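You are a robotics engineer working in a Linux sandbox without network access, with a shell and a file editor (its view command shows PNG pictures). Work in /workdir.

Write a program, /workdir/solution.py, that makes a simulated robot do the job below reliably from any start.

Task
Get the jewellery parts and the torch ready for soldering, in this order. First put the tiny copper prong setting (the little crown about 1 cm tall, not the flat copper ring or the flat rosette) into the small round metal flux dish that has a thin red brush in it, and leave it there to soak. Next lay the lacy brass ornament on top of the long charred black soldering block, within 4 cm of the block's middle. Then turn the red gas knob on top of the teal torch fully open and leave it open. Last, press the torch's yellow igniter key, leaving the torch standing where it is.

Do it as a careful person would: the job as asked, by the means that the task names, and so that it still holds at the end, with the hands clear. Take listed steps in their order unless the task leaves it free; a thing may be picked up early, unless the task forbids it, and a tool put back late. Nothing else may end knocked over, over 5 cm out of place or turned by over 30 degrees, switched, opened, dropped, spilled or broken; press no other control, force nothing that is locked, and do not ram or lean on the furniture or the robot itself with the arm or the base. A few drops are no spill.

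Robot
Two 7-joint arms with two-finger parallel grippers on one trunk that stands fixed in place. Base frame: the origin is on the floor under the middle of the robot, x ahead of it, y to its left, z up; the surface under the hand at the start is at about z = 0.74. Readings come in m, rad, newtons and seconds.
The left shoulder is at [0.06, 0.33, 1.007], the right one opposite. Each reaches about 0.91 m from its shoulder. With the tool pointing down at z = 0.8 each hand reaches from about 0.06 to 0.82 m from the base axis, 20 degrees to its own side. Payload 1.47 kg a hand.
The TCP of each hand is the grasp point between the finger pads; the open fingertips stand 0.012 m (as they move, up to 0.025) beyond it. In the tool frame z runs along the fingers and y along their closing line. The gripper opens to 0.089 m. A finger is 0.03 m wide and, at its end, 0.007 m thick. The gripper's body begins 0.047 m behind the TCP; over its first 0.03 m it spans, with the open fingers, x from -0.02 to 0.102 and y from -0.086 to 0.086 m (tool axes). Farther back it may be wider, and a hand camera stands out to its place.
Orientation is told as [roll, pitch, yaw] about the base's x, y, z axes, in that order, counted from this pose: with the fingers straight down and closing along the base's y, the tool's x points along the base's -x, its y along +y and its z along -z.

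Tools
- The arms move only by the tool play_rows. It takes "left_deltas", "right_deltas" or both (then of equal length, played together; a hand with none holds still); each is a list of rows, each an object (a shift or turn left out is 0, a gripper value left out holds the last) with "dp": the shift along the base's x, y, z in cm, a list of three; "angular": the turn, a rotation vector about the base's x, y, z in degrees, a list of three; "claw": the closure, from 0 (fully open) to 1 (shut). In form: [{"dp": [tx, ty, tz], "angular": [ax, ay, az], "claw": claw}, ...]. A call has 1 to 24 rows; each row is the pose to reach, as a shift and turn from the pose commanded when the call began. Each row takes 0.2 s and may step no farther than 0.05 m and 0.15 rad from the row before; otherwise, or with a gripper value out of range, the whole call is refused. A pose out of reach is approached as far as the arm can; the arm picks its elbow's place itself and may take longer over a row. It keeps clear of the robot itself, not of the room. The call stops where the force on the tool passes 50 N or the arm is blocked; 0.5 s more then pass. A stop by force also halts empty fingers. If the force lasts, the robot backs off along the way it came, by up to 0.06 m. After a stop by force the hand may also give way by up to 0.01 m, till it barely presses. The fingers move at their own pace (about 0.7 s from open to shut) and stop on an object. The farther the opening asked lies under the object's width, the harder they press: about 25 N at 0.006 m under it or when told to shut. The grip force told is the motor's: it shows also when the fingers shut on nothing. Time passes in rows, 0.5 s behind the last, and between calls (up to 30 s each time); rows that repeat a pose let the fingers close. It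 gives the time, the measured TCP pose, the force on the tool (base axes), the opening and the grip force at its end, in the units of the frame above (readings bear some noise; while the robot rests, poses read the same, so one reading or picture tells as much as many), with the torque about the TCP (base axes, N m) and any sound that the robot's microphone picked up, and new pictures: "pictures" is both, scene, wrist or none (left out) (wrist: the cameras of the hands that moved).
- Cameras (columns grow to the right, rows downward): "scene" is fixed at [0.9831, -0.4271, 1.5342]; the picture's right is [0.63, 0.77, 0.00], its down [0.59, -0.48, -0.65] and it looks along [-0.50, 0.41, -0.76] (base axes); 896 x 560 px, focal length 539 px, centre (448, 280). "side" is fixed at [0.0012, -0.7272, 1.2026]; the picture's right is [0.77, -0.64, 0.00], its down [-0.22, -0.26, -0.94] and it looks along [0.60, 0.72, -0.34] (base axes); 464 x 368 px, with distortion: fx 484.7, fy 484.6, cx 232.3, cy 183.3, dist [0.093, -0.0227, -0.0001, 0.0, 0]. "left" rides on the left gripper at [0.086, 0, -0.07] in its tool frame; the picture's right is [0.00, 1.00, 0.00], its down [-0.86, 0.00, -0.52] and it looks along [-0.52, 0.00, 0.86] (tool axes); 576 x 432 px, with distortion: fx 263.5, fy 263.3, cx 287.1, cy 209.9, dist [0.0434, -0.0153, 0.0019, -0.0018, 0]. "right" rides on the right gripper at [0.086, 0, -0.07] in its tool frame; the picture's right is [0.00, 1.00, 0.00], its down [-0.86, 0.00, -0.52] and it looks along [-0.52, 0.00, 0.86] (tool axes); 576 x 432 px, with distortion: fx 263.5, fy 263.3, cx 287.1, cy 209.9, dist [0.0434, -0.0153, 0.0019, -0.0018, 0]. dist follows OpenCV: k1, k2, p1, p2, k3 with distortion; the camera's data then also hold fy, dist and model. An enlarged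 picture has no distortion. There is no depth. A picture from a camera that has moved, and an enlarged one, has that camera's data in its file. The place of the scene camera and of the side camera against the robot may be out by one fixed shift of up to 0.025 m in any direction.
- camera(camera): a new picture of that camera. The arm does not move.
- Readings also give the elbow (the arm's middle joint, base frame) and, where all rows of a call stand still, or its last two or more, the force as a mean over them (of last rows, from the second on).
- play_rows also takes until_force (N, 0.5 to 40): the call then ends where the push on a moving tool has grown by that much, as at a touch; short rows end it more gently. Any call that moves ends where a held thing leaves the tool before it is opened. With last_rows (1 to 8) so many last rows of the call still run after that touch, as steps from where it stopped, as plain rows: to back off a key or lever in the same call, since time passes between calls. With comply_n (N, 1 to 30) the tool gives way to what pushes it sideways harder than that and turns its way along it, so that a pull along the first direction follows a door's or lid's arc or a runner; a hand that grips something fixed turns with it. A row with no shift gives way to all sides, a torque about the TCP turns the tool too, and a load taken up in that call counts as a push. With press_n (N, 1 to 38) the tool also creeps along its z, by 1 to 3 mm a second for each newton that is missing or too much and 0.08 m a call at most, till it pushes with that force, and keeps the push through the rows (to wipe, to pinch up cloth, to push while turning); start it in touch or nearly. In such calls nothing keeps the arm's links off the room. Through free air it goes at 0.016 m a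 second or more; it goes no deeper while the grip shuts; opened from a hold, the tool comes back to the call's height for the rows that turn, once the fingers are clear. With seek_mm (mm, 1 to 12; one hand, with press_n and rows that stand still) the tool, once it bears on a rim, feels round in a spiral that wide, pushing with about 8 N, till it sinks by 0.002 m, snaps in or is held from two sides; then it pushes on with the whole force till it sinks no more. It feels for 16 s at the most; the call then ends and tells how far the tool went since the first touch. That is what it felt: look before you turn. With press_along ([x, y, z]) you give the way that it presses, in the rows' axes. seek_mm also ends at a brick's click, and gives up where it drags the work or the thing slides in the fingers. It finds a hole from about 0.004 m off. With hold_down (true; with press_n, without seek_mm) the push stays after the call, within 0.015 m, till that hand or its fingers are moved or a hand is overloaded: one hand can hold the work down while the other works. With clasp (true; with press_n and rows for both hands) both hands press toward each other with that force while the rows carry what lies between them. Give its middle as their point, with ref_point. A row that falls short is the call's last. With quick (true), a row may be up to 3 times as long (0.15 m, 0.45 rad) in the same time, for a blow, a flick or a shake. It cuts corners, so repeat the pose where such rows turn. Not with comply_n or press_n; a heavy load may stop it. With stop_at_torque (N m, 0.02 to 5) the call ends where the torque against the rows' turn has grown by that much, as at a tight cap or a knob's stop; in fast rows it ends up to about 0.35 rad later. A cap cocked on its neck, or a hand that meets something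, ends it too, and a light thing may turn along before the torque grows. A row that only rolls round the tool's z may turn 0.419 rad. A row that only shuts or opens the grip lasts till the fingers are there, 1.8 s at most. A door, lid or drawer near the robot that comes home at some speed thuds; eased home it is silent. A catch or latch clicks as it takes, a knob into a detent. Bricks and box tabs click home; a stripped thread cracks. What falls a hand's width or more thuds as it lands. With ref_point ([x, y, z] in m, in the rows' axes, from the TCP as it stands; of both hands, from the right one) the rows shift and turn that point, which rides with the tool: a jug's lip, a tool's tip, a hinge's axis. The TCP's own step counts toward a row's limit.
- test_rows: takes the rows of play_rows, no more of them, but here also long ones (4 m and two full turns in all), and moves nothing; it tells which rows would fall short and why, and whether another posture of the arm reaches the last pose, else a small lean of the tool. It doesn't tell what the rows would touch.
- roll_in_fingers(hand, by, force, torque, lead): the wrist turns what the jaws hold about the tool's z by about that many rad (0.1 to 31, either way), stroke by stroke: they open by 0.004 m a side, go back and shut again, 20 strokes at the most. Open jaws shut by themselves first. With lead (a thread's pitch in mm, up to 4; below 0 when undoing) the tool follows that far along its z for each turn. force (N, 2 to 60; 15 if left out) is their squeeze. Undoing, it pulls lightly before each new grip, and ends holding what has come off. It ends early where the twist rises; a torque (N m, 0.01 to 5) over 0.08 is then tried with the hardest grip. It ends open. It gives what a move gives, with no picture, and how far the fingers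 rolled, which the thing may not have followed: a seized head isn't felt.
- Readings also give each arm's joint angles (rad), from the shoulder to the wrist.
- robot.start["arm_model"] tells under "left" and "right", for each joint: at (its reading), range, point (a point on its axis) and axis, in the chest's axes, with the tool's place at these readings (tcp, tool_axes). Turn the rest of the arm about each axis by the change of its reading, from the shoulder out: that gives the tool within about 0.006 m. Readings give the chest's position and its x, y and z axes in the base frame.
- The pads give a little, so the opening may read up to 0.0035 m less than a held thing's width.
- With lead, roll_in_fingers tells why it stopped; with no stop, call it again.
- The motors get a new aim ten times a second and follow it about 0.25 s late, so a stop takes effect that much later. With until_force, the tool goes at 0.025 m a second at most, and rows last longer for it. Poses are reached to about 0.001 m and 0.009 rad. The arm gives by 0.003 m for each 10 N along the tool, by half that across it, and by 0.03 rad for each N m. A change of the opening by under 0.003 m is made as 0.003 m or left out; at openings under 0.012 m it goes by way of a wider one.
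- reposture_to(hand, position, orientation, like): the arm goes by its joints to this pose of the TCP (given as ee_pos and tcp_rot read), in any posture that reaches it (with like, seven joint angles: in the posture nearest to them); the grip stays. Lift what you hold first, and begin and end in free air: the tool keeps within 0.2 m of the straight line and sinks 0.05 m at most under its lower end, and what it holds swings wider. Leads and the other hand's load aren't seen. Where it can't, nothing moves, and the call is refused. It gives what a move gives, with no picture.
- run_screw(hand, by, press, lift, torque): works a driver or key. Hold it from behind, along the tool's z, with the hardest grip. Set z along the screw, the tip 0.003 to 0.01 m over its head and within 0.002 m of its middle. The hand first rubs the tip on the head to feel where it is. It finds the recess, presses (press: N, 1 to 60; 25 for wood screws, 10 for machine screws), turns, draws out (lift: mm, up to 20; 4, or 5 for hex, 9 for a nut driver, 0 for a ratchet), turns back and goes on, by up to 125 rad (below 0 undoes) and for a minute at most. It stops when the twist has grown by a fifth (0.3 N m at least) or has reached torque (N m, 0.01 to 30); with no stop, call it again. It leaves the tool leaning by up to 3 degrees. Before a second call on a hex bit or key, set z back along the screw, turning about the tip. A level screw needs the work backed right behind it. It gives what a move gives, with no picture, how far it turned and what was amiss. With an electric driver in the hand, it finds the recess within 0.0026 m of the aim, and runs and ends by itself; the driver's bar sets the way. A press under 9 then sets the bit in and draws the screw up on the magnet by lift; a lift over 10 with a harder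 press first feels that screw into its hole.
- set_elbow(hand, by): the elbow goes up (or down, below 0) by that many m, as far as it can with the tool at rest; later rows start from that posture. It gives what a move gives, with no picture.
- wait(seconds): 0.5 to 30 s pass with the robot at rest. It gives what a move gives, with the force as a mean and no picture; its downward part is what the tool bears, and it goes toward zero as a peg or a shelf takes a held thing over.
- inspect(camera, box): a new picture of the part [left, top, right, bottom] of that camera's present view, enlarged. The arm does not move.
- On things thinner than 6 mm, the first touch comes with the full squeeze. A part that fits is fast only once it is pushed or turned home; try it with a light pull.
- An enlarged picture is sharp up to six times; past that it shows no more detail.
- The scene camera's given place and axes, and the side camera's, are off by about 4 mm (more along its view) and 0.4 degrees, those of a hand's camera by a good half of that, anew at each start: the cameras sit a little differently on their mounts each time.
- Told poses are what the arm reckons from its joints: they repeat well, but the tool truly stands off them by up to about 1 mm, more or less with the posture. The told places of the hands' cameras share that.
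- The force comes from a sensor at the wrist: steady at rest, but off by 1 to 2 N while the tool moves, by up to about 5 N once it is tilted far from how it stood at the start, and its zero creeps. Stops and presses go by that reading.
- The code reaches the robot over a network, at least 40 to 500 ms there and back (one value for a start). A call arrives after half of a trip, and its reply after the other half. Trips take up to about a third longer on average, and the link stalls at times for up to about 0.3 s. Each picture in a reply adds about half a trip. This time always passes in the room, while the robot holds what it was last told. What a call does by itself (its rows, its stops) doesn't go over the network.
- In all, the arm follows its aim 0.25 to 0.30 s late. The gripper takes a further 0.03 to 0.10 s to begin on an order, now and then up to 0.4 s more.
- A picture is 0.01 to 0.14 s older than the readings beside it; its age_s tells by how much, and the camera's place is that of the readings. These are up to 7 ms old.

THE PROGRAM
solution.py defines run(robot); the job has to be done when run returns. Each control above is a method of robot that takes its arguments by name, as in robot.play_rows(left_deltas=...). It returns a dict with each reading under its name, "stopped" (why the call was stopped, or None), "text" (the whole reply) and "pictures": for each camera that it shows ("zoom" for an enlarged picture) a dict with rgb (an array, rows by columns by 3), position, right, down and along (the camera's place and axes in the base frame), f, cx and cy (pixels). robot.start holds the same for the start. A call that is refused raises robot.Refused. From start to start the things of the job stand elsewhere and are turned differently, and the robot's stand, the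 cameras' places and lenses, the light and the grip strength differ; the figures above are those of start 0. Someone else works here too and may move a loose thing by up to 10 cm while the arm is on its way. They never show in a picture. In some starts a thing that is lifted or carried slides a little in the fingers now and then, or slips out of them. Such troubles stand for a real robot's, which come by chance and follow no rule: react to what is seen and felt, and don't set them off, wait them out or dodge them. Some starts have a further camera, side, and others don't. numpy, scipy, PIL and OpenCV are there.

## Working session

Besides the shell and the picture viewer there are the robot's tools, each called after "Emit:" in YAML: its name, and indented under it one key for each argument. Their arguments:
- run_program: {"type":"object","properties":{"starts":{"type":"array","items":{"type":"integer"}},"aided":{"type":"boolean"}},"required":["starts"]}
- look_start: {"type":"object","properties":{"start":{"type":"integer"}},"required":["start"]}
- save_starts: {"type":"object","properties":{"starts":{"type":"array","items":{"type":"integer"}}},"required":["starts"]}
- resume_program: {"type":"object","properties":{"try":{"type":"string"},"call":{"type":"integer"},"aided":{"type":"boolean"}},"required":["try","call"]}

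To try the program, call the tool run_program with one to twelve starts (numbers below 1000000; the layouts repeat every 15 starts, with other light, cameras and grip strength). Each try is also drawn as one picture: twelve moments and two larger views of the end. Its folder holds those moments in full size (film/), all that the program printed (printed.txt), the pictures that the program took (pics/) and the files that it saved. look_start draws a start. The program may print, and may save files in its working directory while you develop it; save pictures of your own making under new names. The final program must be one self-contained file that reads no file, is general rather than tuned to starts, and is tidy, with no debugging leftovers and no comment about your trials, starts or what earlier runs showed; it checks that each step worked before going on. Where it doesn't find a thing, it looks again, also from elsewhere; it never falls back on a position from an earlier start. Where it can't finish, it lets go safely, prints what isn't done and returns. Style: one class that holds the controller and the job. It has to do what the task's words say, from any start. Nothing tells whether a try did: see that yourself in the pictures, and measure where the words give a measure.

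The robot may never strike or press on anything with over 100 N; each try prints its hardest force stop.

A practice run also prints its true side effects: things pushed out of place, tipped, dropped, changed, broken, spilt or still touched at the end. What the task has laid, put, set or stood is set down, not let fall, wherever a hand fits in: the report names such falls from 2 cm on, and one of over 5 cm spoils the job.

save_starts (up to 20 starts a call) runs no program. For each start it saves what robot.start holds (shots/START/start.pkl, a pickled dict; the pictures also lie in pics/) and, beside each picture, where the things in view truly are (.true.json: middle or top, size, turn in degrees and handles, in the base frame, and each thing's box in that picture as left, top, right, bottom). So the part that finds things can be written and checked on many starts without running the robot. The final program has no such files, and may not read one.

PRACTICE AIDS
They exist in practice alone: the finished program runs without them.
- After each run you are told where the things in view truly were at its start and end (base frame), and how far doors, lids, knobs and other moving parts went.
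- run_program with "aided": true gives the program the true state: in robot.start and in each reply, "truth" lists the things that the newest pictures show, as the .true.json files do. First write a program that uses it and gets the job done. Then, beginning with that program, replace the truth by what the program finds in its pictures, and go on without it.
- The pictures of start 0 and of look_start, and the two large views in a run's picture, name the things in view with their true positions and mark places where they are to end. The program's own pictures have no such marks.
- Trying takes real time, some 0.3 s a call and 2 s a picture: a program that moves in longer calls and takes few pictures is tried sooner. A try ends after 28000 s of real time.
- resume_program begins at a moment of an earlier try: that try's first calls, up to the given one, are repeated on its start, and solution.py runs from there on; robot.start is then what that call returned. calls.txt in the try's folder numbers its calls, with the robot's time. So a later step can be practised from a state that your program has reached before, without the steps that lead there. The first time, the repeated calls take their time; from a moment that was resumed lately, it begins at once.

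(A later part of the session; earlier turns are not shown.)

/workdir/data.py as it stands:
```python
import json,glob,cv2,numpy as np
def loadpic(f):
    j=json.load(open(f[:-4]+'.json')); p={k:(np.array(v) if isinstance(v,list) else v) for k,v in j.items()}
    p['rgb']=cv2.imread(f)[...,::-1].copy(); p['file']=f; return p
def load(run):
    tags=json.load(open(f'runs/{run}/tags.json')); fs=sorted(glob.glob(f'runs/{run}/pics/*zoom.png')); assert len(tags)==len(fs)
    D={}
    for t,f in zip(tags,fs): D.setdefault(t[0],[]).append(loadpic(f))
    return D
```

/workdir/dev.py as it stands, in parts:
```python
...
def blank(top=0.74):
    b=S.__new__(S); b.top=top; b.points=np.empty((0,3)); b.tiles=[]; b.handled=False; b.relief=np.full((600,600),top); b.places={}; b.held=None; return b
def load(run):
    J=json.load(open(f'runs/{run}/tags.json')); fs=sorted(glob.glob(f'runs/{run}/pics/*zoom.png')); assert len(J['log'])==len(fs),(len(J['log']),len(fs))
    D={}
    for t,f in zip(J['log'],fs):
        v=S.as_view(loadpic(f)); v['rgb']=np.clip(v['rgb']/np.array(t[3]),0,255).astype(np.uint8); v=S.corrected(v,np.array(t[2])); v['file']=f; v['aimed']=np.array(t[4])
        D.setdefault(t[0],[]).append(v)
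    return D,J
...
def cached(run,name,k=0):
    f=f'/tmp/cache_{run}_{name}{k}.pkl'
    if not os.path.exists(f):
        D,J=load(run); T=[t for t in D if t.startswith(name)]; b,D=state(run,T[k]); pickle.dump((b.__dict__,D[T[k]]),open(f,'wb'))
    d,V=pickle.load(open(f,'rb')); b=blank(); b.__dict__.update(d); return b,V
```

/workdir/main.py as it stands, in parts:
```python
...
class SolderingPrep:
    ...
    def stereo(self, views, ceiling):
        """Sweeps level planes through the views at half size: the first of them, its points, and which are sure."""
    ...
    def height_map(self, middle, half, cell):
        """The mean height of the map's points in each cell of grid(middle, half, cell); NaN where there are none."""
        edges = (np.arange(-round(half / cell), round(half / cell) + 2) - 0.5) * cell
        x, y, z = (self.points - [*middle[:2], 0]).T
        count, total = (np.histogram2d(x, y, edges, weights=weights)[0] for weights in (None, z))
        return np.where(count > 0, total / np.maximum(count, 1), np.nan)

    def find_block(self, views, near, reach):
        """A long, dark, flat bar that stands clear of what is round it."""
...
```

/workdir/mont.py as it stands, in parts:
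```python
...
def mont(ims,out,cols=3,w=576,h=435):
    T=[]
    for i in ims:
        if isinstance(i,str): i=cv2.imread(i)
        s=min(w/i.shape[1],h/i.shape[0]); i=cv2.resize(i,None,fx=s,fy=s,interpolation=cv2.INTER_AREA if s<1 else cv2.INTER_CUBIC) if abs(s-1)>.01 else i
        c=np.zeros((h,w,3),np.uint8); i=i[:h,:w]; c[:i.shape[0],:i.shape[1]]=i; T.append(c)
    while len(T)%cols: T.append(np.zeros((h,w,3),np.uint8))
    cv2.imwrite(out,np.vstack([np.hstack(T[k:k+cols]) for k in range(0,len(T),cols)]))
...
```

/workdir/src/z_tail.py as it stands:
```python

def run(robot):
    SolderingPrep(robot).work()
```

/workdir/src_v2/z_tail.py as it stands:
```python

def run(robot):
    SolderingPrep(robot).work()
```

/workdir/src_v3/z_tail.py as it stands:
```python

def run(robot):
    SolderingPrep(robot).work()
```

Emit:
run_program:
  starts: [59,66,67,68]

```text
start 59: the program ran to its end; ended at 420 s after 234 calls; force stops 0; side effects: none; picture: runs/025_start59/film.png
truly, at the start (base frame, m): copper prong setting middle [0.362, -0.252, 0.744], turned 16.0 degrees; flux dish middle [0.389, 0.014, 0.755], turned -90.0 degrees; brass filigree ornament middle [0.753, -0.31, 0.749], turned -98.0 degrees; charred soldering block middle [0.486, 0.168, 0.761], turned -90.0 degrees; torch gas knob middle [0.62, -0.01, 0.901], turned to 0.0 degrees (shut 0.0, open 120.0); torch igniter key middle [0.593, -0.01, 0.871], slid to -0.0 (shut 0.0, open 0.005); flux brush middle [0.387, 0.036, 0.768], turned -91.0 degrees; sooted clay tile middle [0.439, 0.174, 0.744], turned -90.0 degrees; round wooden block middle [0.453, -0.025, 0.781], turned -90.0 degrees; broken black tile middle [0.537, 0.198, 0.744], turned -90.0 degrees; butane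 torch middle [0.635, -0.01, 0.818], turned -90.0 degrees; chain nose pliers handle middle [0.384, -0.167, 0.745], turned to 0.0 degrees (shut 0.0, open 35.0); chain nose pliers middle [0.412, -0.166, 0.745], turned -90.0 degrees; bent copper strip middle [0.447, -0.199, 0.74], turned -90.0 degrees; copper halo ring middle [0.385, -0.078, 0.741], turned -90.0 degrees; steel binding wire middle [0.441, -0.11, 0.74], turned -90.0 degrees
truly, at the end (base frame, m): copper prong setting middle [0.383, 0.013, 0.759], turned -31.0 degrees; flux dish middle [0.387, 0.013, 0.755], turned -90.0 degrees; brass filigree ornament middle [0.491, 0.167, 0.782], turned -77.0 degrees; charred soldering block middle [0.486, 0.168, 0.761], turned -90.0 degrees; torch gas knob middle [0.621, -0.01, 0.901], turned to 119.9 degrees (shut 0.0, open 120.0); torch igniter key middle [0.594, -0.012, 0.871], slid to -0.0 (shut 0.0, open 0.005); phone middle [0.483, -0.531, 0.794], turned -132.0 degrees; small plastic disc middle [0.41, -0.459, 0.742], turned -90.0 degrees; brass shanked ball burr middle [0.429, -0.387, 0.742], turned -90.0 degrees; rusty chasing punch middle [0.444, -0.342, 0.746], turned -90.0 degrees; phone stand middle [0.46, -0.508, 0.77], turned -132.0 degrees; fine copper wire middle [0.449, -0.342, 0.74], turned -90.0 degrees; fine copper wire middle [0.451, -0.339, 0.74], turned -90.0 degrees; red wire coil middle [0.51, -0.391, 0.759], turned -90.0 degrees; fine copper wire middle [0.442, -0.283, 0.74], turned -90.0 degrees; brass sheet middle [0.498, -0.394, 0.74], turned -90.0 degrees
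truly, parts that move: torch gas knob turns from 0 (shut) to 120 (open) degrees: 0 at the start, 0 to 120 on the way, 119.9 at the end; torch igniter key slides from 0 (shut) to 5 (open) mm: -0 at the start, -0 to 5 on the way, -0 at the end; chain nose pliers handle turns from 0 (shut) to 35 (open) degrees: 0 at the start, 0 to 0 on the way, 0 at the end; soldering tweezers leaf turns from 0 (shut) to 2 (open) degrees: -0 at the start, -0 to -0 on the way, -0 at the end; blue lined tool drawer slides from 0 (shut) to 330 (open) mm: 0 at the start, 0 to 0 on the way, 0 at the end
  129 c68 L setting r 0.80 [ 0.36   -0.2525  0.7407] 16
  139 c76 plan r 1 [-74.   0.] w0.011+11
  153 c82 lower [  0.36   -0.252   0.768 -74.      0.   ] over -0.0029 touch F 0.0
  155 c84 grip 0.003 -> 0.0112
  166 c89 lower [   0.383    0.012    0.783 -120.       0.   ] over 0.0041 touch F 0.1
  188 c102 L setting l 0.75 [0.3841 0.0123 0.7527] 60
  213 c120 L ornament r 0.96 [ 0.7535 -0.302   0.7367] -102
  233 c130 plan r 780 [-49. -15.] w0.049+11
  254 c137 lower [  0.752  -0.3     0.773 -49.355 -15.   ] over -0.0005  F 0.2
  255 c138 grip 0.003 -> 0.0491
  271 c143 lower [  0.487   0.176   0.807 -30.    -15.   ] over -0.0010 touch F 0.3
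  296 c156 L ornament l 0.99 [0.4905 0.1745 0.7707] -80
  321 c174 L torch r 0.82 [ 0.6175 -0.01    0.7427] 179 open=2
  347 c187 knob [   0.6185   -0.0095    0.9216 -111.    ] True
  380 c208 L torch r 0.90 [ 0.617  -0.0095  0.7427] -176 open=120
  396 c214 ['heard: click'] w 0.0476
  411 c225 L torch r 0.85 [ 0.618  -0.0095  0.7427] -175 open=120

start 66: the program ran to its end; ended at 412 s after 276 calls; force stops 0; side effects: none; picture: runs/025_start66/film.png
truly, at the start (base frame, m): copper prong setting middle [0.455, -0.002, 0.744], turned -34.0 degrees; flux dish middle [0.34, 0.064, 0.755], turned -90.0 degrees; brass filigree ornament middle [0.703, -0.26, 0.749], turned -98.0 degrees; charred soldering block middle [0.436, 0.218, 0.761], turned -90.0 degrees; torch gas knob middle [0.57, 0.04, 0.901], turned to 0.0 degrees (shut 0.0, open 120.0); torch igniter key middle [0.543, 0.04, 0.871], slid to -0.0 (shut 0.0, open 0.005); broken black tile middle [0.487, 0.248, 0.744], turned -90.0 degrees; sooted clay tile middle [0.389, 0.224, 0.744], turned -90.0 degrees; chain nose pliers middle [0.362, -0.116, 0.745], turned -90.0 degrees; chain nose pliers handle middle [0.334, -0.117, 0.745], turned to 0.0 degrees (shut 0.0, open 35.0); bent copper strip middle [0.396, -0.149, 0.74], turned -90.0 degrees; round wooden block middle [0.403, 0.025, 0.781], turned -90.0 degrees; brass square middle [0.416, -0.194, 0.74], turned -90.0 degrees; bright copper wire middle [0.412, -0.214, 0.742], turned -90.0 degrees; clay crucible middle [0.455, -0.232, 0.754], turned -98.0 degrees; bright copper wire middle [0.441, -0.189, 0.741], turned -90.0 degrees
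truly, at the end (base frame, m): copper prong setting middle [0.334, 0.06, 0.759], turned -20.0 degrees; flux dish middle [0.34, 0.064, 0.755], turned -90.0 degrees; brass filigree ornament middle [0.438, 0.219, 0.782], turned -80.0 degrees; charred soldering block middle [0.436, 0.218, 0.761], turned -90.0 degrees; torch gas knob middle [0.574, 0.038, 0.901], turned to 120.0 degrees (shut 0.0, open 120.0); torch igniter key middle [0.548, 0.03, 0.871], slid to -0.0 (shut 0.0, open 0.005); phone middle [0.433, -0.481, 0.794], turned -132.0 degrees; small plastic disc middle [0.36, -0.409, 0.742], turned -90.0 degrees; phone stand middle [0.41, -0.458, 0.77], turned -132.0 degrees; brass shanked ball burr middle [0.379, -0.337, 0.742], turned -90.0 degrees; rusty chasing punch middle [0.394, -0.292, 0.746], turned -90.0 degrees; balled tissue middle [0.479, -0.4, 0.749]; red wire coil middle [0.46, -0.341, 0.759], turned -90.0 degrees; brass sheet middle [0.448, -0.344, 0.74], turned -90.0 degrees; brass sheet middle [0.481, -0.332, 0.74], turned -90.0 degrees
truly, parts that move: torch gas knob turns from 0 (shut) to 120 (open) degrees: 0 at the start, 0 to 120 on the way, 120 at the end; torch igniter key slides from 0 (shut) to 5 (open) mm: -0 at the start, -0 to 5 on the way, -0 at the end; chain nose pliers handle turns from 0 (shut) to 35 (open) degrees: 0 at the start, 0 to 0 on the way, 0 at the end; soldering tweezers leaf turns from 0 (shut) to 2 (open) degrees: -0 at the start, -0 to -0 on the way, -0 at the end; blue lined tool drawer slides from 0 (shut) to 330 (open) mm: 0 at the start, 0 to 0 on the way, 0 at the end
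  116 c68 L setting r 0.73 [ 0.4547 -0.0013  0.7422] 56
  123 c76 plan r 115 [-34.   0.] w0.011+11
  130 c80 NOT THERE setting hoversetting35
  137 c89 L setting r 0.77 [ 0.4553 -0.001   0.7402] 56
  145 c97 plan r 218 [-34.   0.] w0.011+11
  156 c101 lower [  0.46   -0.004   0.768 -34.      0.   ] over -0.0023 touch F -0.3
  159 c103 grip 0.003 -> 0.0112
  168 c108 lower [  0.338   0.059   0.783 -20.      0.   ] over 0.0028 touch F 0.6
  185 c121 L setting l 0.78 [0.3335 0.0597 0.7562] 70
  207 c139 L ornament r 0.96 [ 0.7045 -0.2515  0.7382] -101
  222 c149 plan r 545 [-49. -15.] w0.049+11
  238 c156 lower [  0.703  -0.249   0.774 -48.597 -15.   ] over -0.0002  F -0.7
  239 c157 grip 0.003 -> 0.0493
  253 c162 lower [  0.434   0.228   0.81  -30.    -15.   ] over -0.0020 touch F -0.5
  272 c175 L ornament l 0.98 [0.4367 0.2272 0.7722] -82
  286 c191 L torch l 0.89 [0.5695 0.04   0.7422] 179 open=1
  310 c204 knob [0.5716 0.0398 0.9221 0.    ] True
  340 c225 L torch l 0.96 [0.5725 0.0385 0.7402] -168 open=114
  364 c238 knob [0.5746 0.038  0.9218 0.    ] True
  374 c250 L torch l 0.96 [0.572  0.037  0.7422] -163 open=120
  389 c256 ['heard: click'] w 0.0477
  404 c267 L torch l 0.91 [0.573  0.0375 0.7422] -163 open=120

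start 67: the program ran to its end; ended at 392 s after 243 calls; force stops 0; side effects: none; picture: runs/025_start67/film.png
truly, at the start (base frame, m): copper prong setting middle [0.313, -0.094, 0.744], turned 132.0 degrees; flux dish middle [0.34, 0.064, 0.755], turned -90.0 degrees; brass filigree ornament middle [0.703, -0.26, 0.749], turned -98.0 degrees; charred soldering block middle [0.436, 0.218, 0.761], turned -90.0 degrees; torch gas knob middle [0.57, 0.04, 0.901], turned to 0.0 degrees (shut 0.0, open 120.0); torch igniter key middle [0.543, 0.04, 0.871], slid to -0.0 (shut 0.0, open 0.005); clay crucible middle [0.455, -0.232, 0.754], turned -98.0 degrees; bright copper wire middle [0.441, -0.189, 0.741], turned -90.0 degrees; bent copper strip middle [0.396, -0.149, 0.74], turned -90.0 degrees; chain nose pliers middle [0.362, -0.116, 0.745], turned -90.0 degrees; brass square middle [0.416, -0.194, 0.74], turned -90.0 degrees; bright copper wire middle [0.412, -0.214, 0.742], turned -90.0 degrees; dapping punch middle [0.534, -0.169, 0.75], turned -90.0 degrees; thick copper wire middle [0.422, -0.219, 0.741], turned -90.0 degrees; pumice stone middle [0.51, -0.214, 0.748], turned -70.0 degrees; steel binding wire middle [0.391, -0.06, 0.74], turned -90.0 degrees
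truly, at the end (base frame, m): copper prong setting middle [0.336, 0.059, 0.759], turned 70.0 degrees; flux dish middle [0.338, 0.062, 0.755], turned -91.0 degrees; brass filigree ornament middle [0.436, 0.219, 0.782], turned -76.0 degrees; charred soldering block middle [0.436, 0.218, 0.761], turned -90.0 degrees; torch gas knob middle [0.572, 0.04, 0.901], turned to 120.0 degrees (shut 0.0, open 120.0); torch igniter key middle [0.546, 0.037, 0.871], slid to -0.0 (shut 0.0, open 0.005); phone middle [0.433, -0.481, 0.794], turned -132.0 degrees; small plastic disc middle [0.36, -0.409, 0.742], turned -90.0 degrees; phone stand middle [0.41, -0.458, 0.77], turned -132.0 degrees; brass shanked ball burr middle [0.379, -0.337, 0.742], turned -90.0 degrees; rusty chasing punch middle [0.394, -0.292, 0.746], turned -90.0 degrees; balled tissue middle [0.479, -0.4, 0.749]; fine copper wire middle [0.399, -0.292, 0.74], turned -90.0 degrees; red wire coil middle [0.46, -0.341, 0.759], turned -90.0 degrees; fine copper wire middle [0.401, -0.289, 0.74], turned -90.0 degrees; brass sheet middle [0.448, -0.344, 0.74], turned -90.0 degrees
truly, parts that move: torch gas knob turns from 0 (shut) to 120 (open) degrees: 0 at the start, 0 to 120 on the way, 120 at the end; torch igniter key slides from 0 (shut) to 5 (open) mm: -0 at the start, -0 to 5 on the way, -0 at the end; soldering tweezers leaf turns from 0 (shut) to 2 (open) degrees: -0 at the start, -0 to -0 on the way, -0 at the end; blue lined tool drawer slides from 0 (shut) to 330 (open) mm: 0 at the start, 0 to 0 on the way, 0 at the end; chain nose pliers handle turns from 0 (shut) to 35 (open) degrees: 0 at the start, 0 to 0 on the way, 0 at the end
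  118 c68 L setting r 0.77 [ 0.3132 -0.0957  0.7377] 42
  126 c76 plan r 1 [-48.   0.] w0.011+11
  138 c82 lower [  0.313  -0.096   0.765 -48.      0.   ] over -0.0002 touch F 0.3
  140 c84 grip 0.003 -> 0.0112
  150 c89 lower [   0.337    0.058    0.782 -110.       0.   ] over 0.0035 touch F -0.4
  169 c102 L setting l 0.79 [0.3365 0.0582 0.7557] 70
  193 c120 L ornament r 0.96 [ 0.7045 -0.2545  0.7357] -101
  210 c130 plan r 724 [-48. -15.] w0.049+11
  227 c137 lower [  0.705  -0.255   0.772 -48.381 -15.   ] over -0.0000  F 0.3
  228 c138 grip 0.003 -> 0.0488
  243 c143 lower [  0.437   0.223   0.812 -30.    -15.   ] over -0.0056 touch F 0.8
  263 c156 L ornament l 0.98 [0.4343 0.2266 0.7737] -78
  279 c172 L torch l 0.92 [0.569  0.0395 0.7437] 179 open=1
  287 c176 NOT THERE torch hovertorch67
  287 c176 knob [  0.5691   0.0395   0.9711 126.    ] False
  298 c185 L torch l 0.96 [0.57   0.0395 0.7417] 179 open=1
  324 c196 knob [0.5698 0.0397 0.9216 0.    ] True
  354 c217 L torch l 0.97 [0.5695 0.0395 0.7437] -176 open=121
  369 c222 ['heard: click'] w 0.0479
  384 c233 L torch l 0.89 [0.5715 0.0395 0.7437] -175 open=121

start 68: the program ran to its end; ended at 405 s after 267 calls; force stops 0; side effects: none; picture: runs/025_start68/film.png
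truly, at the start (base frame, m): copper prong setting middle [0.571, -0.035, 0.744], turned -85.0 degrees; flux dish middle [0.39, 0.064, 0.755], turned -90.0 degrees; brass filigree ornament middle [0.753, -0.26, 0.749], turned -98.0 degrees; charred soldering block middle [0.486, 0.218, 0.761], turned -90.0 degrees; torch gas knob middle [0.62, 0.04, 0.901], turned to 0.0 degrees (shut 0.0, open 120.0); torch igniter key middle [0.593, 0.04, 0.871], slid to -0.0 (shut 0.0, open 0.005); flux brush middle [0.387, 0.086, 0.768], turned -91.0 degrees; sooted clay tile middle [0.439, 0.224, 0.744], turned -90.0 degrees; round wooden block middle [0.453, 0.025, 0.781], turned -90.0 degrees; broken black tile middle [0.537, 0.248, 0.744], turned -90.0 degrees; butane torch middle [0.635, 0.04, 0.818], turned -90.0 degrees; chain nose pliers handle middle [0.384, -0.117, 0.745], turned to 0.0 degrees (shut 0.0, open 35.0); chain nose pliers middle [0.412, -0.116, 0.745], turned -90.0 degrees; bent copper strip middle [0.446, -0.149, 0.74], turned -90.0 degrees; copper halo ring middle [0.385, -0.028, 0.741], turned -90.0 degrees; steel binding wire middle [0.441, -0.06, 0.74], turned -90.0 degrees
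truly, at the end (base frame, m): copper prong setting middle [0.381, 0.056, 0.759], turned 152.0 degrees; flux dish middle [0.389, 0.064, 0.755], turned -90.0 degrees; brass filigree ornament middle [0.753, -0.26, 0.749], turned -98.0 degrees; charred soldering block middle [0.486, 0.218, 0.761], turned -90.0 degrees; torch gas knob middle [0.62, 0.04, 0.901], turned to 0.0 degrees (shut 0.0, open 120.0); torch igniter key middle [0.593, 0.04, 0.871], slid to -0.0 (shut 0.0, open 0.005); phone middle [0.483, -0.481, 0.794], turned -132.0 degrees; small plastic disc middle [0.41, -0.409, 0.742], turned -90.0 degrees; phone stand middle [0.46, -0.458, 0.77], turned -132.0 degrees; brass shanked ball burr middle [0.429, -0.337, 0.742], turned -90.0 degrees; rusty chasing punch middle [0.444, -0.292, 0.746], turned -90.0 degrees; fine copper wire middle [0.449, -0.292, 0.74], turned -90.0 degrees
truly, parts that move: torch gas knob turns from 0 (shut) to 120 (open) degrees: 0 at the start, 0 to 0 on the way, 0 at the end; torch igniter key slides from 0 (shut) to 5 (open) mm: -0 at the start, -0 to -0 on the way, -0 at the end; chain nose pliers handle turns from 0 (shut) to 35 (open) degrees: 0 at the start, 0 to 0 on the way, 0 at the end; soldering tweezers leaf turns from 0 (shut) to 2 (open) degrees: -0 at the start, -0 to -0 on the way, -0 at the end; blue lined tool drawer slides from 0 (shut) to 330 (open) mm: 0 at the start, 0 to 0 on the way, 0 at the end
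  122 c68 L setting r 0.82 [ 0.5706 -0.0345  0.7422] 4
  130 c76 plan r 416 [4. 0.] w0.011+11
  145 c83 lower [ 0.562 -0.035  0.77   4.     0.   ] over -0.0044 touch F 0.1
  148 c85 grip 0.003 -> 0.0113
  160 c91 lower [   0.386    0.064    0.782 -120.       0.   ] over 0.0046 touch F 0.1
  182 c104 L setting l 0.82 [0.3819 0.0527 0.7522] 62
  189 c112 L dish l 0.54 [0.389  0.0615 0.7402] 0
  205 c122 L ornament r 0.95 [ 0.754  -0.2515  0.7402] -102
Stopped because the block was not found. Not done: lay the ornament on the soldering block; open the gas knob; press the igniter key
```

```bash
cd /workdir; cat > t8.py <<'EOF'
from dev import *
np.set_printoptions(suppress=True)
run='025_start68'; D,J=load(run); T=[t for t in D if t.startswith('block')]; print(T,J['top'],{t[1]:(np.round(t[2],4),np.round(t[3],2)) for t in J['log']})
b,V=cached(run,'block',0)
H=b.height_map([.49,.22],.25,.004); H=np.nan_to_num(H-b.top,nan=-1)
im=cv2.applyColorMap((np.clip((H+.01)/.07,0,1)*255).astype(np.uint8),cv2.COLORMAP_TURBO); im[H==-1]=0
mont([V[0]['rgb'][...,::-1],cv2.resize(im,None,fx=3,fy=3,interpolation=0),D['dish41'][0]['rgb'][...,::-1] if 'dish41' in D else D[[t for t in D if t.startswith('dish')][-1]][0]['rgb'][...,::-1]],'v/a.png',3,576,432)
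print(b.find_block(V,V[0]['aimed'],.04),V[0]['aimed'])
EOF
python3 t8.py; grep -h "L block" runs/02[0-4]*/printed.txt | awk '{print $6}' | sort -n | tr '\n' ' '
```

```text
['block49', 'block53', 'block57', 'block61', 'block65', 'block69', 'block73', 'block77', 'block81', 'block85', 'block89', 'block93', 'block97', 'block101', 'block105'] 0.7442499999999962 {'right': (array([ 0.0013,  0.0015,  0.0005,  0.0019, -0.0011, -0.0003]), array([1.01, 0.99, 1.  ])), 'left': (array([ 0.0006, -0.0016, -0.0006, -0.0009, -0.0003, -0.0004]), array([0.98, 1.  , 1.02]))}
[] [0.49181063 0.21031063 0.77172975]
0.59 0.67 0.68 0.70 0.71 0.73 0.75 0.75 0.76 0.76 0.76 0.77 0.77 0.78 0.79 0.79 0.79 0.80 0.80 0.81 0.81 0.81 0.81 0.81 0.81 0.82 0.82 0.82 0.82 0.82 0.83 0.83 0.83 0.84 
```

View /workdir/v/a.png

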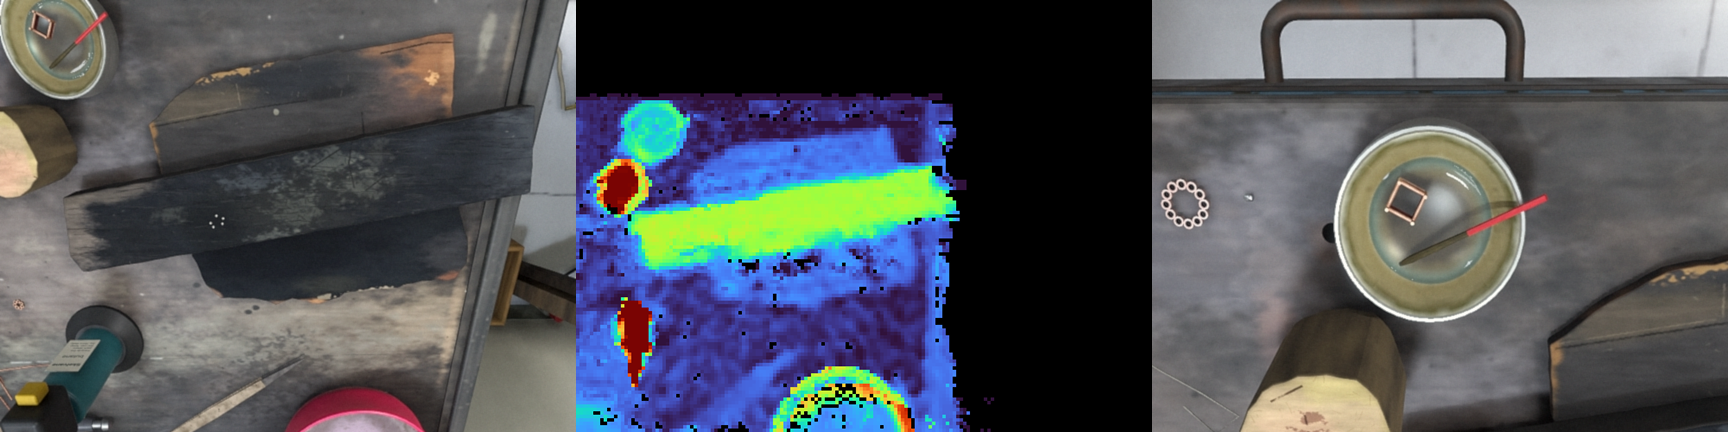

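```bash
cd /workdir; nproc; cat > t8.py <<'EOF'
from dev import *
import re,multiprocessing as mp
from scipy import ndimage
cv2.setNumThreads(1)
def mode(z):
    c,e=np.histogram(z,np.arange(.71,.77,.0005)); return (e[ndimage.gaussian_filter1d(c.astype(float),3).argmax()]+.00025-.74)*1e3
def one(run):
    D,J=load(run); b=blank(); out=[]
    def lev(t,ceil=.94):
        f,P,s=b.stereo(D[t],min(ceil,D[t][0]['at'][2]-.1)); return P[s][:,2]
    for ts in(('survey7','survey11'),('survey18','survey22')): 
        Z=[lev(t) for t in ts]; out+=[mode(Z[0]),mode(Z[1]),mode(np.concatenate(Z))]
    hand={t[0]:t[1] for t in J['log']}
    for h in('left','right'):
        T=[t for t in D if t.startswith(('dish','setting')) and len(D[t])==4 and hand[t]==h]
        out.append(mode(lev(T[0])) if T else np.nan)
    return run,out
runs=[os.path.basename(r) for r in sorted(glob.glob('runs/02[0145]_*'))]
with mp.Pool(4) as p:
    for r,o in p.map(one,runs): print(r,'L %5.1f %5.1f both %5.1f close %5.1f | R %5.1f %5.1f both %5.1f close %5.1f'%(*o[:3],o[6],*o[3:6],o[7]))
EOF
time python3 t8.py
```

```text
2
020_start51 L   4.7   6.2 both   6.2 close   4.2 | R   3.7   5.7 both   4.7 close   2.7
020_start52 L   2.7   0.2 both   1.2 close   2.2 | R   5.7   5.2 both   5.7 close   4.7
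020_start60 L  -1.8  -0.3 both  -0.8 close   1.7 | R   5.2   2.2 both   3.7 close   3.2
020_start62 L  -3.8  -1.3 both  -1.8 close  -1.8 | R   2.7   3.2 both   3.2 close   1.7
020_start65 L  -0.3  -0.3 both  -0.3 close   0.7 | R  -1.3  -2.3 both  -1.8 close  -2.3
021_start51 L   4.7   4.2 both   4.7 close   4.2 | R   4.7   1.7 both   4.7 close   2.2
021_start53 L  -1.8  -0.8 both  -1.3 close  -0.3 | R   1.7   3.2 both   2.2 close   1.2
021_start54 L  -3.8   0.2 both  -0.3 close  -0.8 | R  -4.3  -5.3 both  -4.8 close  -0.8
021_start55 L   3.2   4.7 both   4.2 close   3.7 | R   1.7   0.2 both   1.2 close   nan
021_start56 L   2.7   2.7 both   2.7 close   3.7 | R  -3.3  -4.8 both  -4.3 close  -3.3
024_start57 L  -4.3   0.2 both  -0.3 close  -3.8 | R  -1.8   0.7 both  -0.8 close   3.2
024_start58 L  -2.8   0.7 both  -1.3 close   0.2 | R  -1.8  -0.3 both  -1.3 close  -0.3
024_start59 L   0.7   0.2 both   0.2 close   0.7 | R   3.2   0.2 both   1.2 close   1.2
024_start61 L  -1.8  -1.8 both  -1.8 close  -2.3 | R  -1.3  -0.8 both  -1.3 close  -1.8
024_start63 L  -6.3  -4.8 both  -5.3 close  -7.3 | R  -0.3   0.2 both   0.2 close   nan
024_start64 L  -4.3  -5.8 both  -5.3 close  -4.8 | R   1.7  -1.3 both  -0.8 close   nan
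025_start59 L   1.2   0.2 both   0.2 close  -1.8 | R   1.2   1.7 both   1.2 close   0.7
025_start66 L   2.2   1.7 both   2.2 close   1.2 | R   2.2   3.2 both   2.7 close   1.7
025_start67 L   2.2   2.7 both   2.2 close   0.2 | R  -2.3  -2.3 both  -2.3 close  -0.8
025_start68 L  -1.8  -1.8 both  -1.8 close  -2.3 | R   3.2   4.2 both   4.2 close   3.2
real	0m26.517s
user	0m48.417s
sys	0m2.715s
```

```bash
cd /workdir; cat mk.sh; wc -l src/*.py; cat src/a_head.py src/b_motion.py
```

```text
#!/bin/sh
cd /workdir
cat src/a_*.py src/b_*.py src/c_*.py src/d_f*.py src/e_*.py src/f_*.py > /tmp/body.py
cat /tmp/body.py src/z_tail.py > main.py
if [ "$1" = final ]; then cp main.py solution.py; else cat /tmp/body.py src/dev_log.py > solution.py; fi
python3 -c "import solution"
   66 src/a_head.py
  154 src/b_motion.py
  202 src/c_see.py
  286 src/d_find.py
   29 src/dev_collect.py
   26 src/dev_drop.py
   24 src/dev_key.py
   23 src/dev_knob.py
   45 src/dev_log.py
   74 src/e_search.py
  333 src/f_job.py
    3 src/z_tail.py
 1265 total
"""Gets the jewellery parts and the torch ready for soldering.

The hand cameras map the bench by stereo from shifted poses. Each thing is then found by its shape and
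colour, measured again from close by, handled by touch, and looked at once more to check the step.
"""
import itertools

import cv2
import numpy as np
from scipy import ndimage
from scipy.optimize import differential_evolution, least_squares
from scipy.spatial.transform import Rotation

# A pose is [x, y, z, yaw, pitch] in m and degrees. A view is a dict: rgb, at, axes (rows: right, down, along), K.
SIDE = {'left': 1, 'right': -1}
SHOULDER = np.array([0.06, 0.33, 1.007])
REACH = 0.82  # level distance from the shoulder at which a leaning hand still gets to the bench
REST = [0.33, -0.79, -0.37, 2.12, -0.26, 1.76, -2.6]  # a parked arm's joint angles, with room to go anywhere from there
FULL_OPEN = 0.0889
FREE_RAY = 12.0  # degrees from the tool's z to the middle of what a hand camera sees past the fingers
UP = np.array([0.0, 0.0, 1.0])
KNOB_HEIGHT = 0.163  # of the gas knob's disc over the foot of the torch
KNOB_TOP = 0.168  # of the ridge on it
KNOB_WIDTH = 0.022
KNOB_OPENING = 0.034
KNOB_TRAVEL = 120.0  # degrees, anticlockwise from above
KNOB_SPARE = 6.0  # degrees turned beyond that, since the torch gives a little
KNOB_DOUBT = 4.5  # degrees by which a picture may misjudge the knob's angle
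DISH_FLOOR = 0.015
ORNAMENT_MIDDLE = 0.009 * UP
RELIEF_CELL = 0.004
TILES = ((0.36, 12), (0.64, 20))  # how far ahead a survey tile lies, and how far its view leans

# For a close look at each thing: the height aimed at, the camera's distance and half the width taken in.
CLOSE_LOOK = {'setting': (0.0, 0.27, 0.11), 'dish': (0.015, 0.27, 0.11), 'ornament': (0.01, 0.25, 0.1),
              'block': (0.0, 0.36, 0.23), 'torch': (KNOB_HEIGHT, 0.2, 0.08)}
# For each thing carried: its width and height, the fingertips' height over its underside, the radius of the part
# gripped, the step in degrees between the ways to grip it, and how far off the planned height it may touch down.
GRIPS = {'setting': {'width': 0.011, 'height': 0.01, 'tips': 0.0025, 'radius': 0.011, 'step': 90, 'slack': 0.009},
         'ornament': {'width': 0.049, 'height': 0.018, 'tips': 0.01, 'radius': 0.028, 'step': 7.5, 'slack': 0.016}}
FINGER_ROOMS = (0.011, 0.007)  # how much wider than a thing the fingers come down: as a rule, and in a tight place
SQUEEZE = 0.003  # the opening asked for to hold a thing
# For each pitch of the hand, where the middle of the fingertips may stand from the thing's middle, in mm along the yaw.
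OFFSETS = {0: range(-12, 13, 3), -15: (3, 6, 9), -30: (6, 9, 12), 20: (-6, -9), 35: (-9, -12), 50: (-9,)}


class SolderingPrep:
    def __init__(self, robot):
        self.robot = robot
        self.now = robot.start
        self.aim = {hand: np.array([*self.now[hand + '_ee_pos'], *np.degrees(self.now[hand + '_tcp_rot'])[:0:-1]])
                    for hand in SIDE}
        self.tool = {hand: self.measured(hand)[1] for hand in SIDE}
        self.mount = {hand: self.camera_mount(hand) for hand in SIDE}
        self.fix = {hand: np.zeros(6) for hand in SIDE}
        self.white = {hand: np.ones(3) for hand in SIDE}
        self.top = 0.74
        self.points = np.empty((0, 3))
        self.relief = np.full((600, 600), self.top)
        self.places = {}
        self.held = None
        self.handled = False
        self.doubted = None
        self.torch = None
        self.knob_top = None

    # ---------------------------------------------------------------- moving

    @staticmethod
    def upright(yaw, pitch=0.0):
        """The tool's x, y and z as columns."""
        return Rotation.from_euler('yz', [pitch, yaw], degrees=True).as_matrix() * [-1, 1, -1]

    def axes(self, hand, pose):
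        """The tool's axes at a pose, leant away from the shoulder as far as the arm needs to reach it."""
        tool = self.upright(*pose[3:])
        out = pose[:3] - SHOULDER * [1, SIDE[hand], 1]
        leans = np.radians(np.arange(-60, 60, 0.1))
        wrist = np.hypot(np.hypot(*out[:2]) - 0.247 * np.sin(leans) - 0.076 * np.cos(leans),
                         out[2] + 0.247 * np.cos(leans) - 0.076 * np.sin(leans))
        out = np.array([*out[:2], 0]) / np.hypot(*out[:2])
        extra = leans[np.maximum(wrist, 0.638).argmin()] - np.arcsin(tool[:, 2] @ out)
        return Rotation.from_rotvec(max(0.0, extra) * np.cross(out, UP)).as_matrix() @ tool

    @staticmethod
    def heading(degrees):
        return np.array([np.cos(np.radians(degrees)), np.sin(np.radians(degrees)), 0.0])

    @staticmethod
    def tip(opening):
        """How far the fingertips stand beyond the TCP."""
        return np.sqrt(0.055 ** 2 - (opening / 2 - 0.009) ** 2) - 0.030

    @staticmethod
    def stretch(hand, at):
        return np.hypot(at[0] - SHOULDER[0], SIDE[hand] * at[1] - SHOULDER[1])

    @staticmethod
    def least_twist(hand, at):
        """The yaw, counted to the hand's own side, at which its last joint is nearly at its end."""
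        return np.degrees(np.arctan2(SIDE[hand] * at[1] - SHOULDER[1], at[0] - SHOULDER[0])) + 10

    def easy_yaw(self, hand, at):
        return SIDE[hand] * max(0.0, self.least_twist(hand, at))

    def measured(self, hand):
        turn = Rotation.from_euler('xyz', self.now[hand + '_tcp_rot']).as_matrix()
        return np.array(self.now[hand + '_ee_pos']), turn * [-1, 1, -1]

    def width(self, hand):
        return self.now[hand + '_grip_width']

    def play(self, hand, poses, opening=None, **options):
        """Plays one row for each pose and tells whether the last one was reached."""
        poses = np.array([self.aim[hand], *poses])
        tools = np.array([self.tool[hand]] + [self.axes(hand, pose) for pose in poses[1:]])
        turns = Rotation.from_matrix(tools @ tools[0].T).as_rotvec(degrees=True)
        claw = {} if opening is None else {'claw': float(np.clip(1 - opening / FULL_OPEN, 0, 1))}
        rows = [{'dp': (100 * (pose - poses[0])[:3]).tolist(), 'angular': turn.tolist(), **claw}
                for pose, turn in zip(poses[1:], turns[1:])]
        self.now = self.robot.play_rows(**{hand + '_deltas': rows}, **options)
        at, tool = self.measured(hand)
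        apart, askew = np.linalg.norm(poses[:, :3] - at, axis=1), Rotation.from_matrix(tools @ tool.T).magnitude()
        reached = not self.now['stopped'] and apart[-1] < 0.006 and askew[-1] < 0.05
        row = -1 if reached else np.argmin(apart + 0.1 * askew)
        self.aim[hand] = np.array([*((poses[row, :3] + at) / 2 if reached else at), *poses[row, 3:]])
        self.tool[hand] = tools[row] if askew[row] < 0.02 else tool
        return reached

    def move(self, hand, *poses, opening=None, step=0.03, **options):
        """Goes straight from pose to pose and tells whether the last one was reached."""
        rows, last = [], self.aim[hand]
        for pose in np.array(poses, float):
            span = max(np.linalg.norm(pose[:3] - last[:3]) / step, np.linalg.norm(pose[3:] - last[3:]) / 6)
            if span > 0.05:
                rows += list(np.linspace(last, pose, int(np.ceil(span)) + 1)[1:])
                last = pose
        rows = rows or [np.array(poses[-1], float)]
        for first in range(0, len(rows), 24):
            if not self.play(hand, rows[first:first + 24], opening, **options):
                return False
        return True

    def shifted(self, hand, shift):
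        return self.aim[hand] + [*shift, 0, 0]

    def grip(self, hand, opening):
        self.play(hand, [self.aim[hand]] * 3, opening)
        return self.width(hand)

    def hand_boxes(self, narrowest, widest):
        """The hand between two openings as boxes in the tool's frame that are open to the back.

        Each is: x from, x to, |y| from, |y| to, z of its front, and the room wanted round it.
        """
        inner, outer, tip = narrowest / 2, widest / 2, self.tip(narrowest)
        return [(-0.015, 0.015, inner, outer + 0.0075, tip, 0.004),
                (-0.009, 0.009, inner, outer + 0.014, tip - 0.006, 0.004),
                (-0.015, 0.015, inner, outer + 0.034, tip - 0.042, 0.008),
                (-0.01, 0.01, -1, outer + 0.05, tip - 0.06, 0.008),
                (-0.038, 0.038, -1, 0.052, -0.047, 0.01),
                (-0.055, 0.105, -1, 0.02, -0.062, 0.015),
                (-0.045, 0.045, -1, 0.045, -0.14, 0.015),
                (-0.07, 0.07, -1, 0.07, -0.19, 0.03)]

    def clear_heights(self, hand, poses, opening=None):
        """For each pose, the lowest height at which the hand and its load clear all that the map holds."""
        boxes, margin = self.hand_boxes(0.018, max(self.width(hand), opening or 0)), 0.03
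        body = np.hstack([np.mgrid[back - room:front + room:9j, -far - room:far + room:9j, end - 0.06:end:4j]
                          .reshape(3, -1) for back, front, _, far, end, room in boxes])
        if self.held and self.held['hand'] == hand:
            body, margin = np.hstack([body, self.held['body'].T]), 0.018
        heights = []
        for pose in poses:
            x, y, z = self.axes(hand, pose) @ body
            heights.append((self.relief[self.cells(x + pose[0], y + pose[1])] - z).max() + margin)
        return np.array(heights)

    def route(self, hand, start, via, goal, opening):
        """Poses by way of a point that rise only as early and come down as soon as the map allows."""
        way = [start]
        for end in (via, goal):
            span = max(np.linalg.norm(end[:2] - way[-1][:2]) / 0.02, np.linalg.norm(end[3:] - way[-1][3:]) / 5.5)
            way += list(np.linspace(way[-1], end, int(span) + 2)[1:])
        way = np.array(way)
        way[:, 2] = min(start[2], goal[2])
        needed = ndimage.maximum_filter1d(np.maximum(self.clear_heights(hand, way, opening), way[:, 2]), 3)
        way[:, 2] = np.minimum(np.maximum.accumulate(needed), np.maximum.accumulate(needed[::-1])[::-1])
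        return way

    def travel(self, hand, goal, opening=None):
        """Goes to a pose by a short way that keeps clear of things and, with a load, stays low."""
        start, goal, options = self.aim[hand], np.array(goal, float), []
        middle = (start + goal) / 2
        bends = (0, -0.04, 0.04, -0.08, 0.08, -0.16, 0.16) if self.held else (0,)
        for bend in itertools.product(bends, repeat=2):
            if middle[0] + bend[0] > min(start[0], goal[0]) - 0.012:
                way = self.route(hand, start, middle + [*bend, 0, 0, 0], goal, opening)
                options.append((way[:, 2].mean() + 0.1 * np.linalg.norm(np.diff(way[:, :2], axis=0), axis=1).sum(), way))
        way = min(options, key=lambda option: option[0])[1]
        if not self.held:
            way = np.maximum([start, goal], [-np.inf, -np.inf, way[:, 2].max(), -np.inf, -np.inf])
        return self.move(hand, *way, goal, opening=opening)

    def park(self, hand):
        at = [0.3, SIDE[hand] * 0.42, self.top + 0.4]
        self.move(hand, self.shifted(hand, UP * max(0.0, self.top + 0.25 - self.aim[hand][2])))
        if self.travel(hand, [*at, self.easy_yaw(hand, at), 0]):
            if np.abs(np.subtract(self.now[hand + '_joint angles'], REST)).max() > 0.2:
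                self.now = self.robot.reposture_to(hand=hand, position=at, like=REST,
                                                   orientation=[0, 0, np.radians(self.aim[hand][3])])

    def take_turn(self, hand):
        """Gets the other hand out of this one's way, and unwinds this arm if its shoulder is near its stop."""
        other = 'left' if hand == 'right' else 'right'
        if SIDE[other] * self.aim[other][1] < 0.41 or self.aim[other][0] > 0.31:
            self.park(other)
        if abs(self.now[hand + '_joint angles'][0]) > 2 and not self.held:
            self.park(hand)
```

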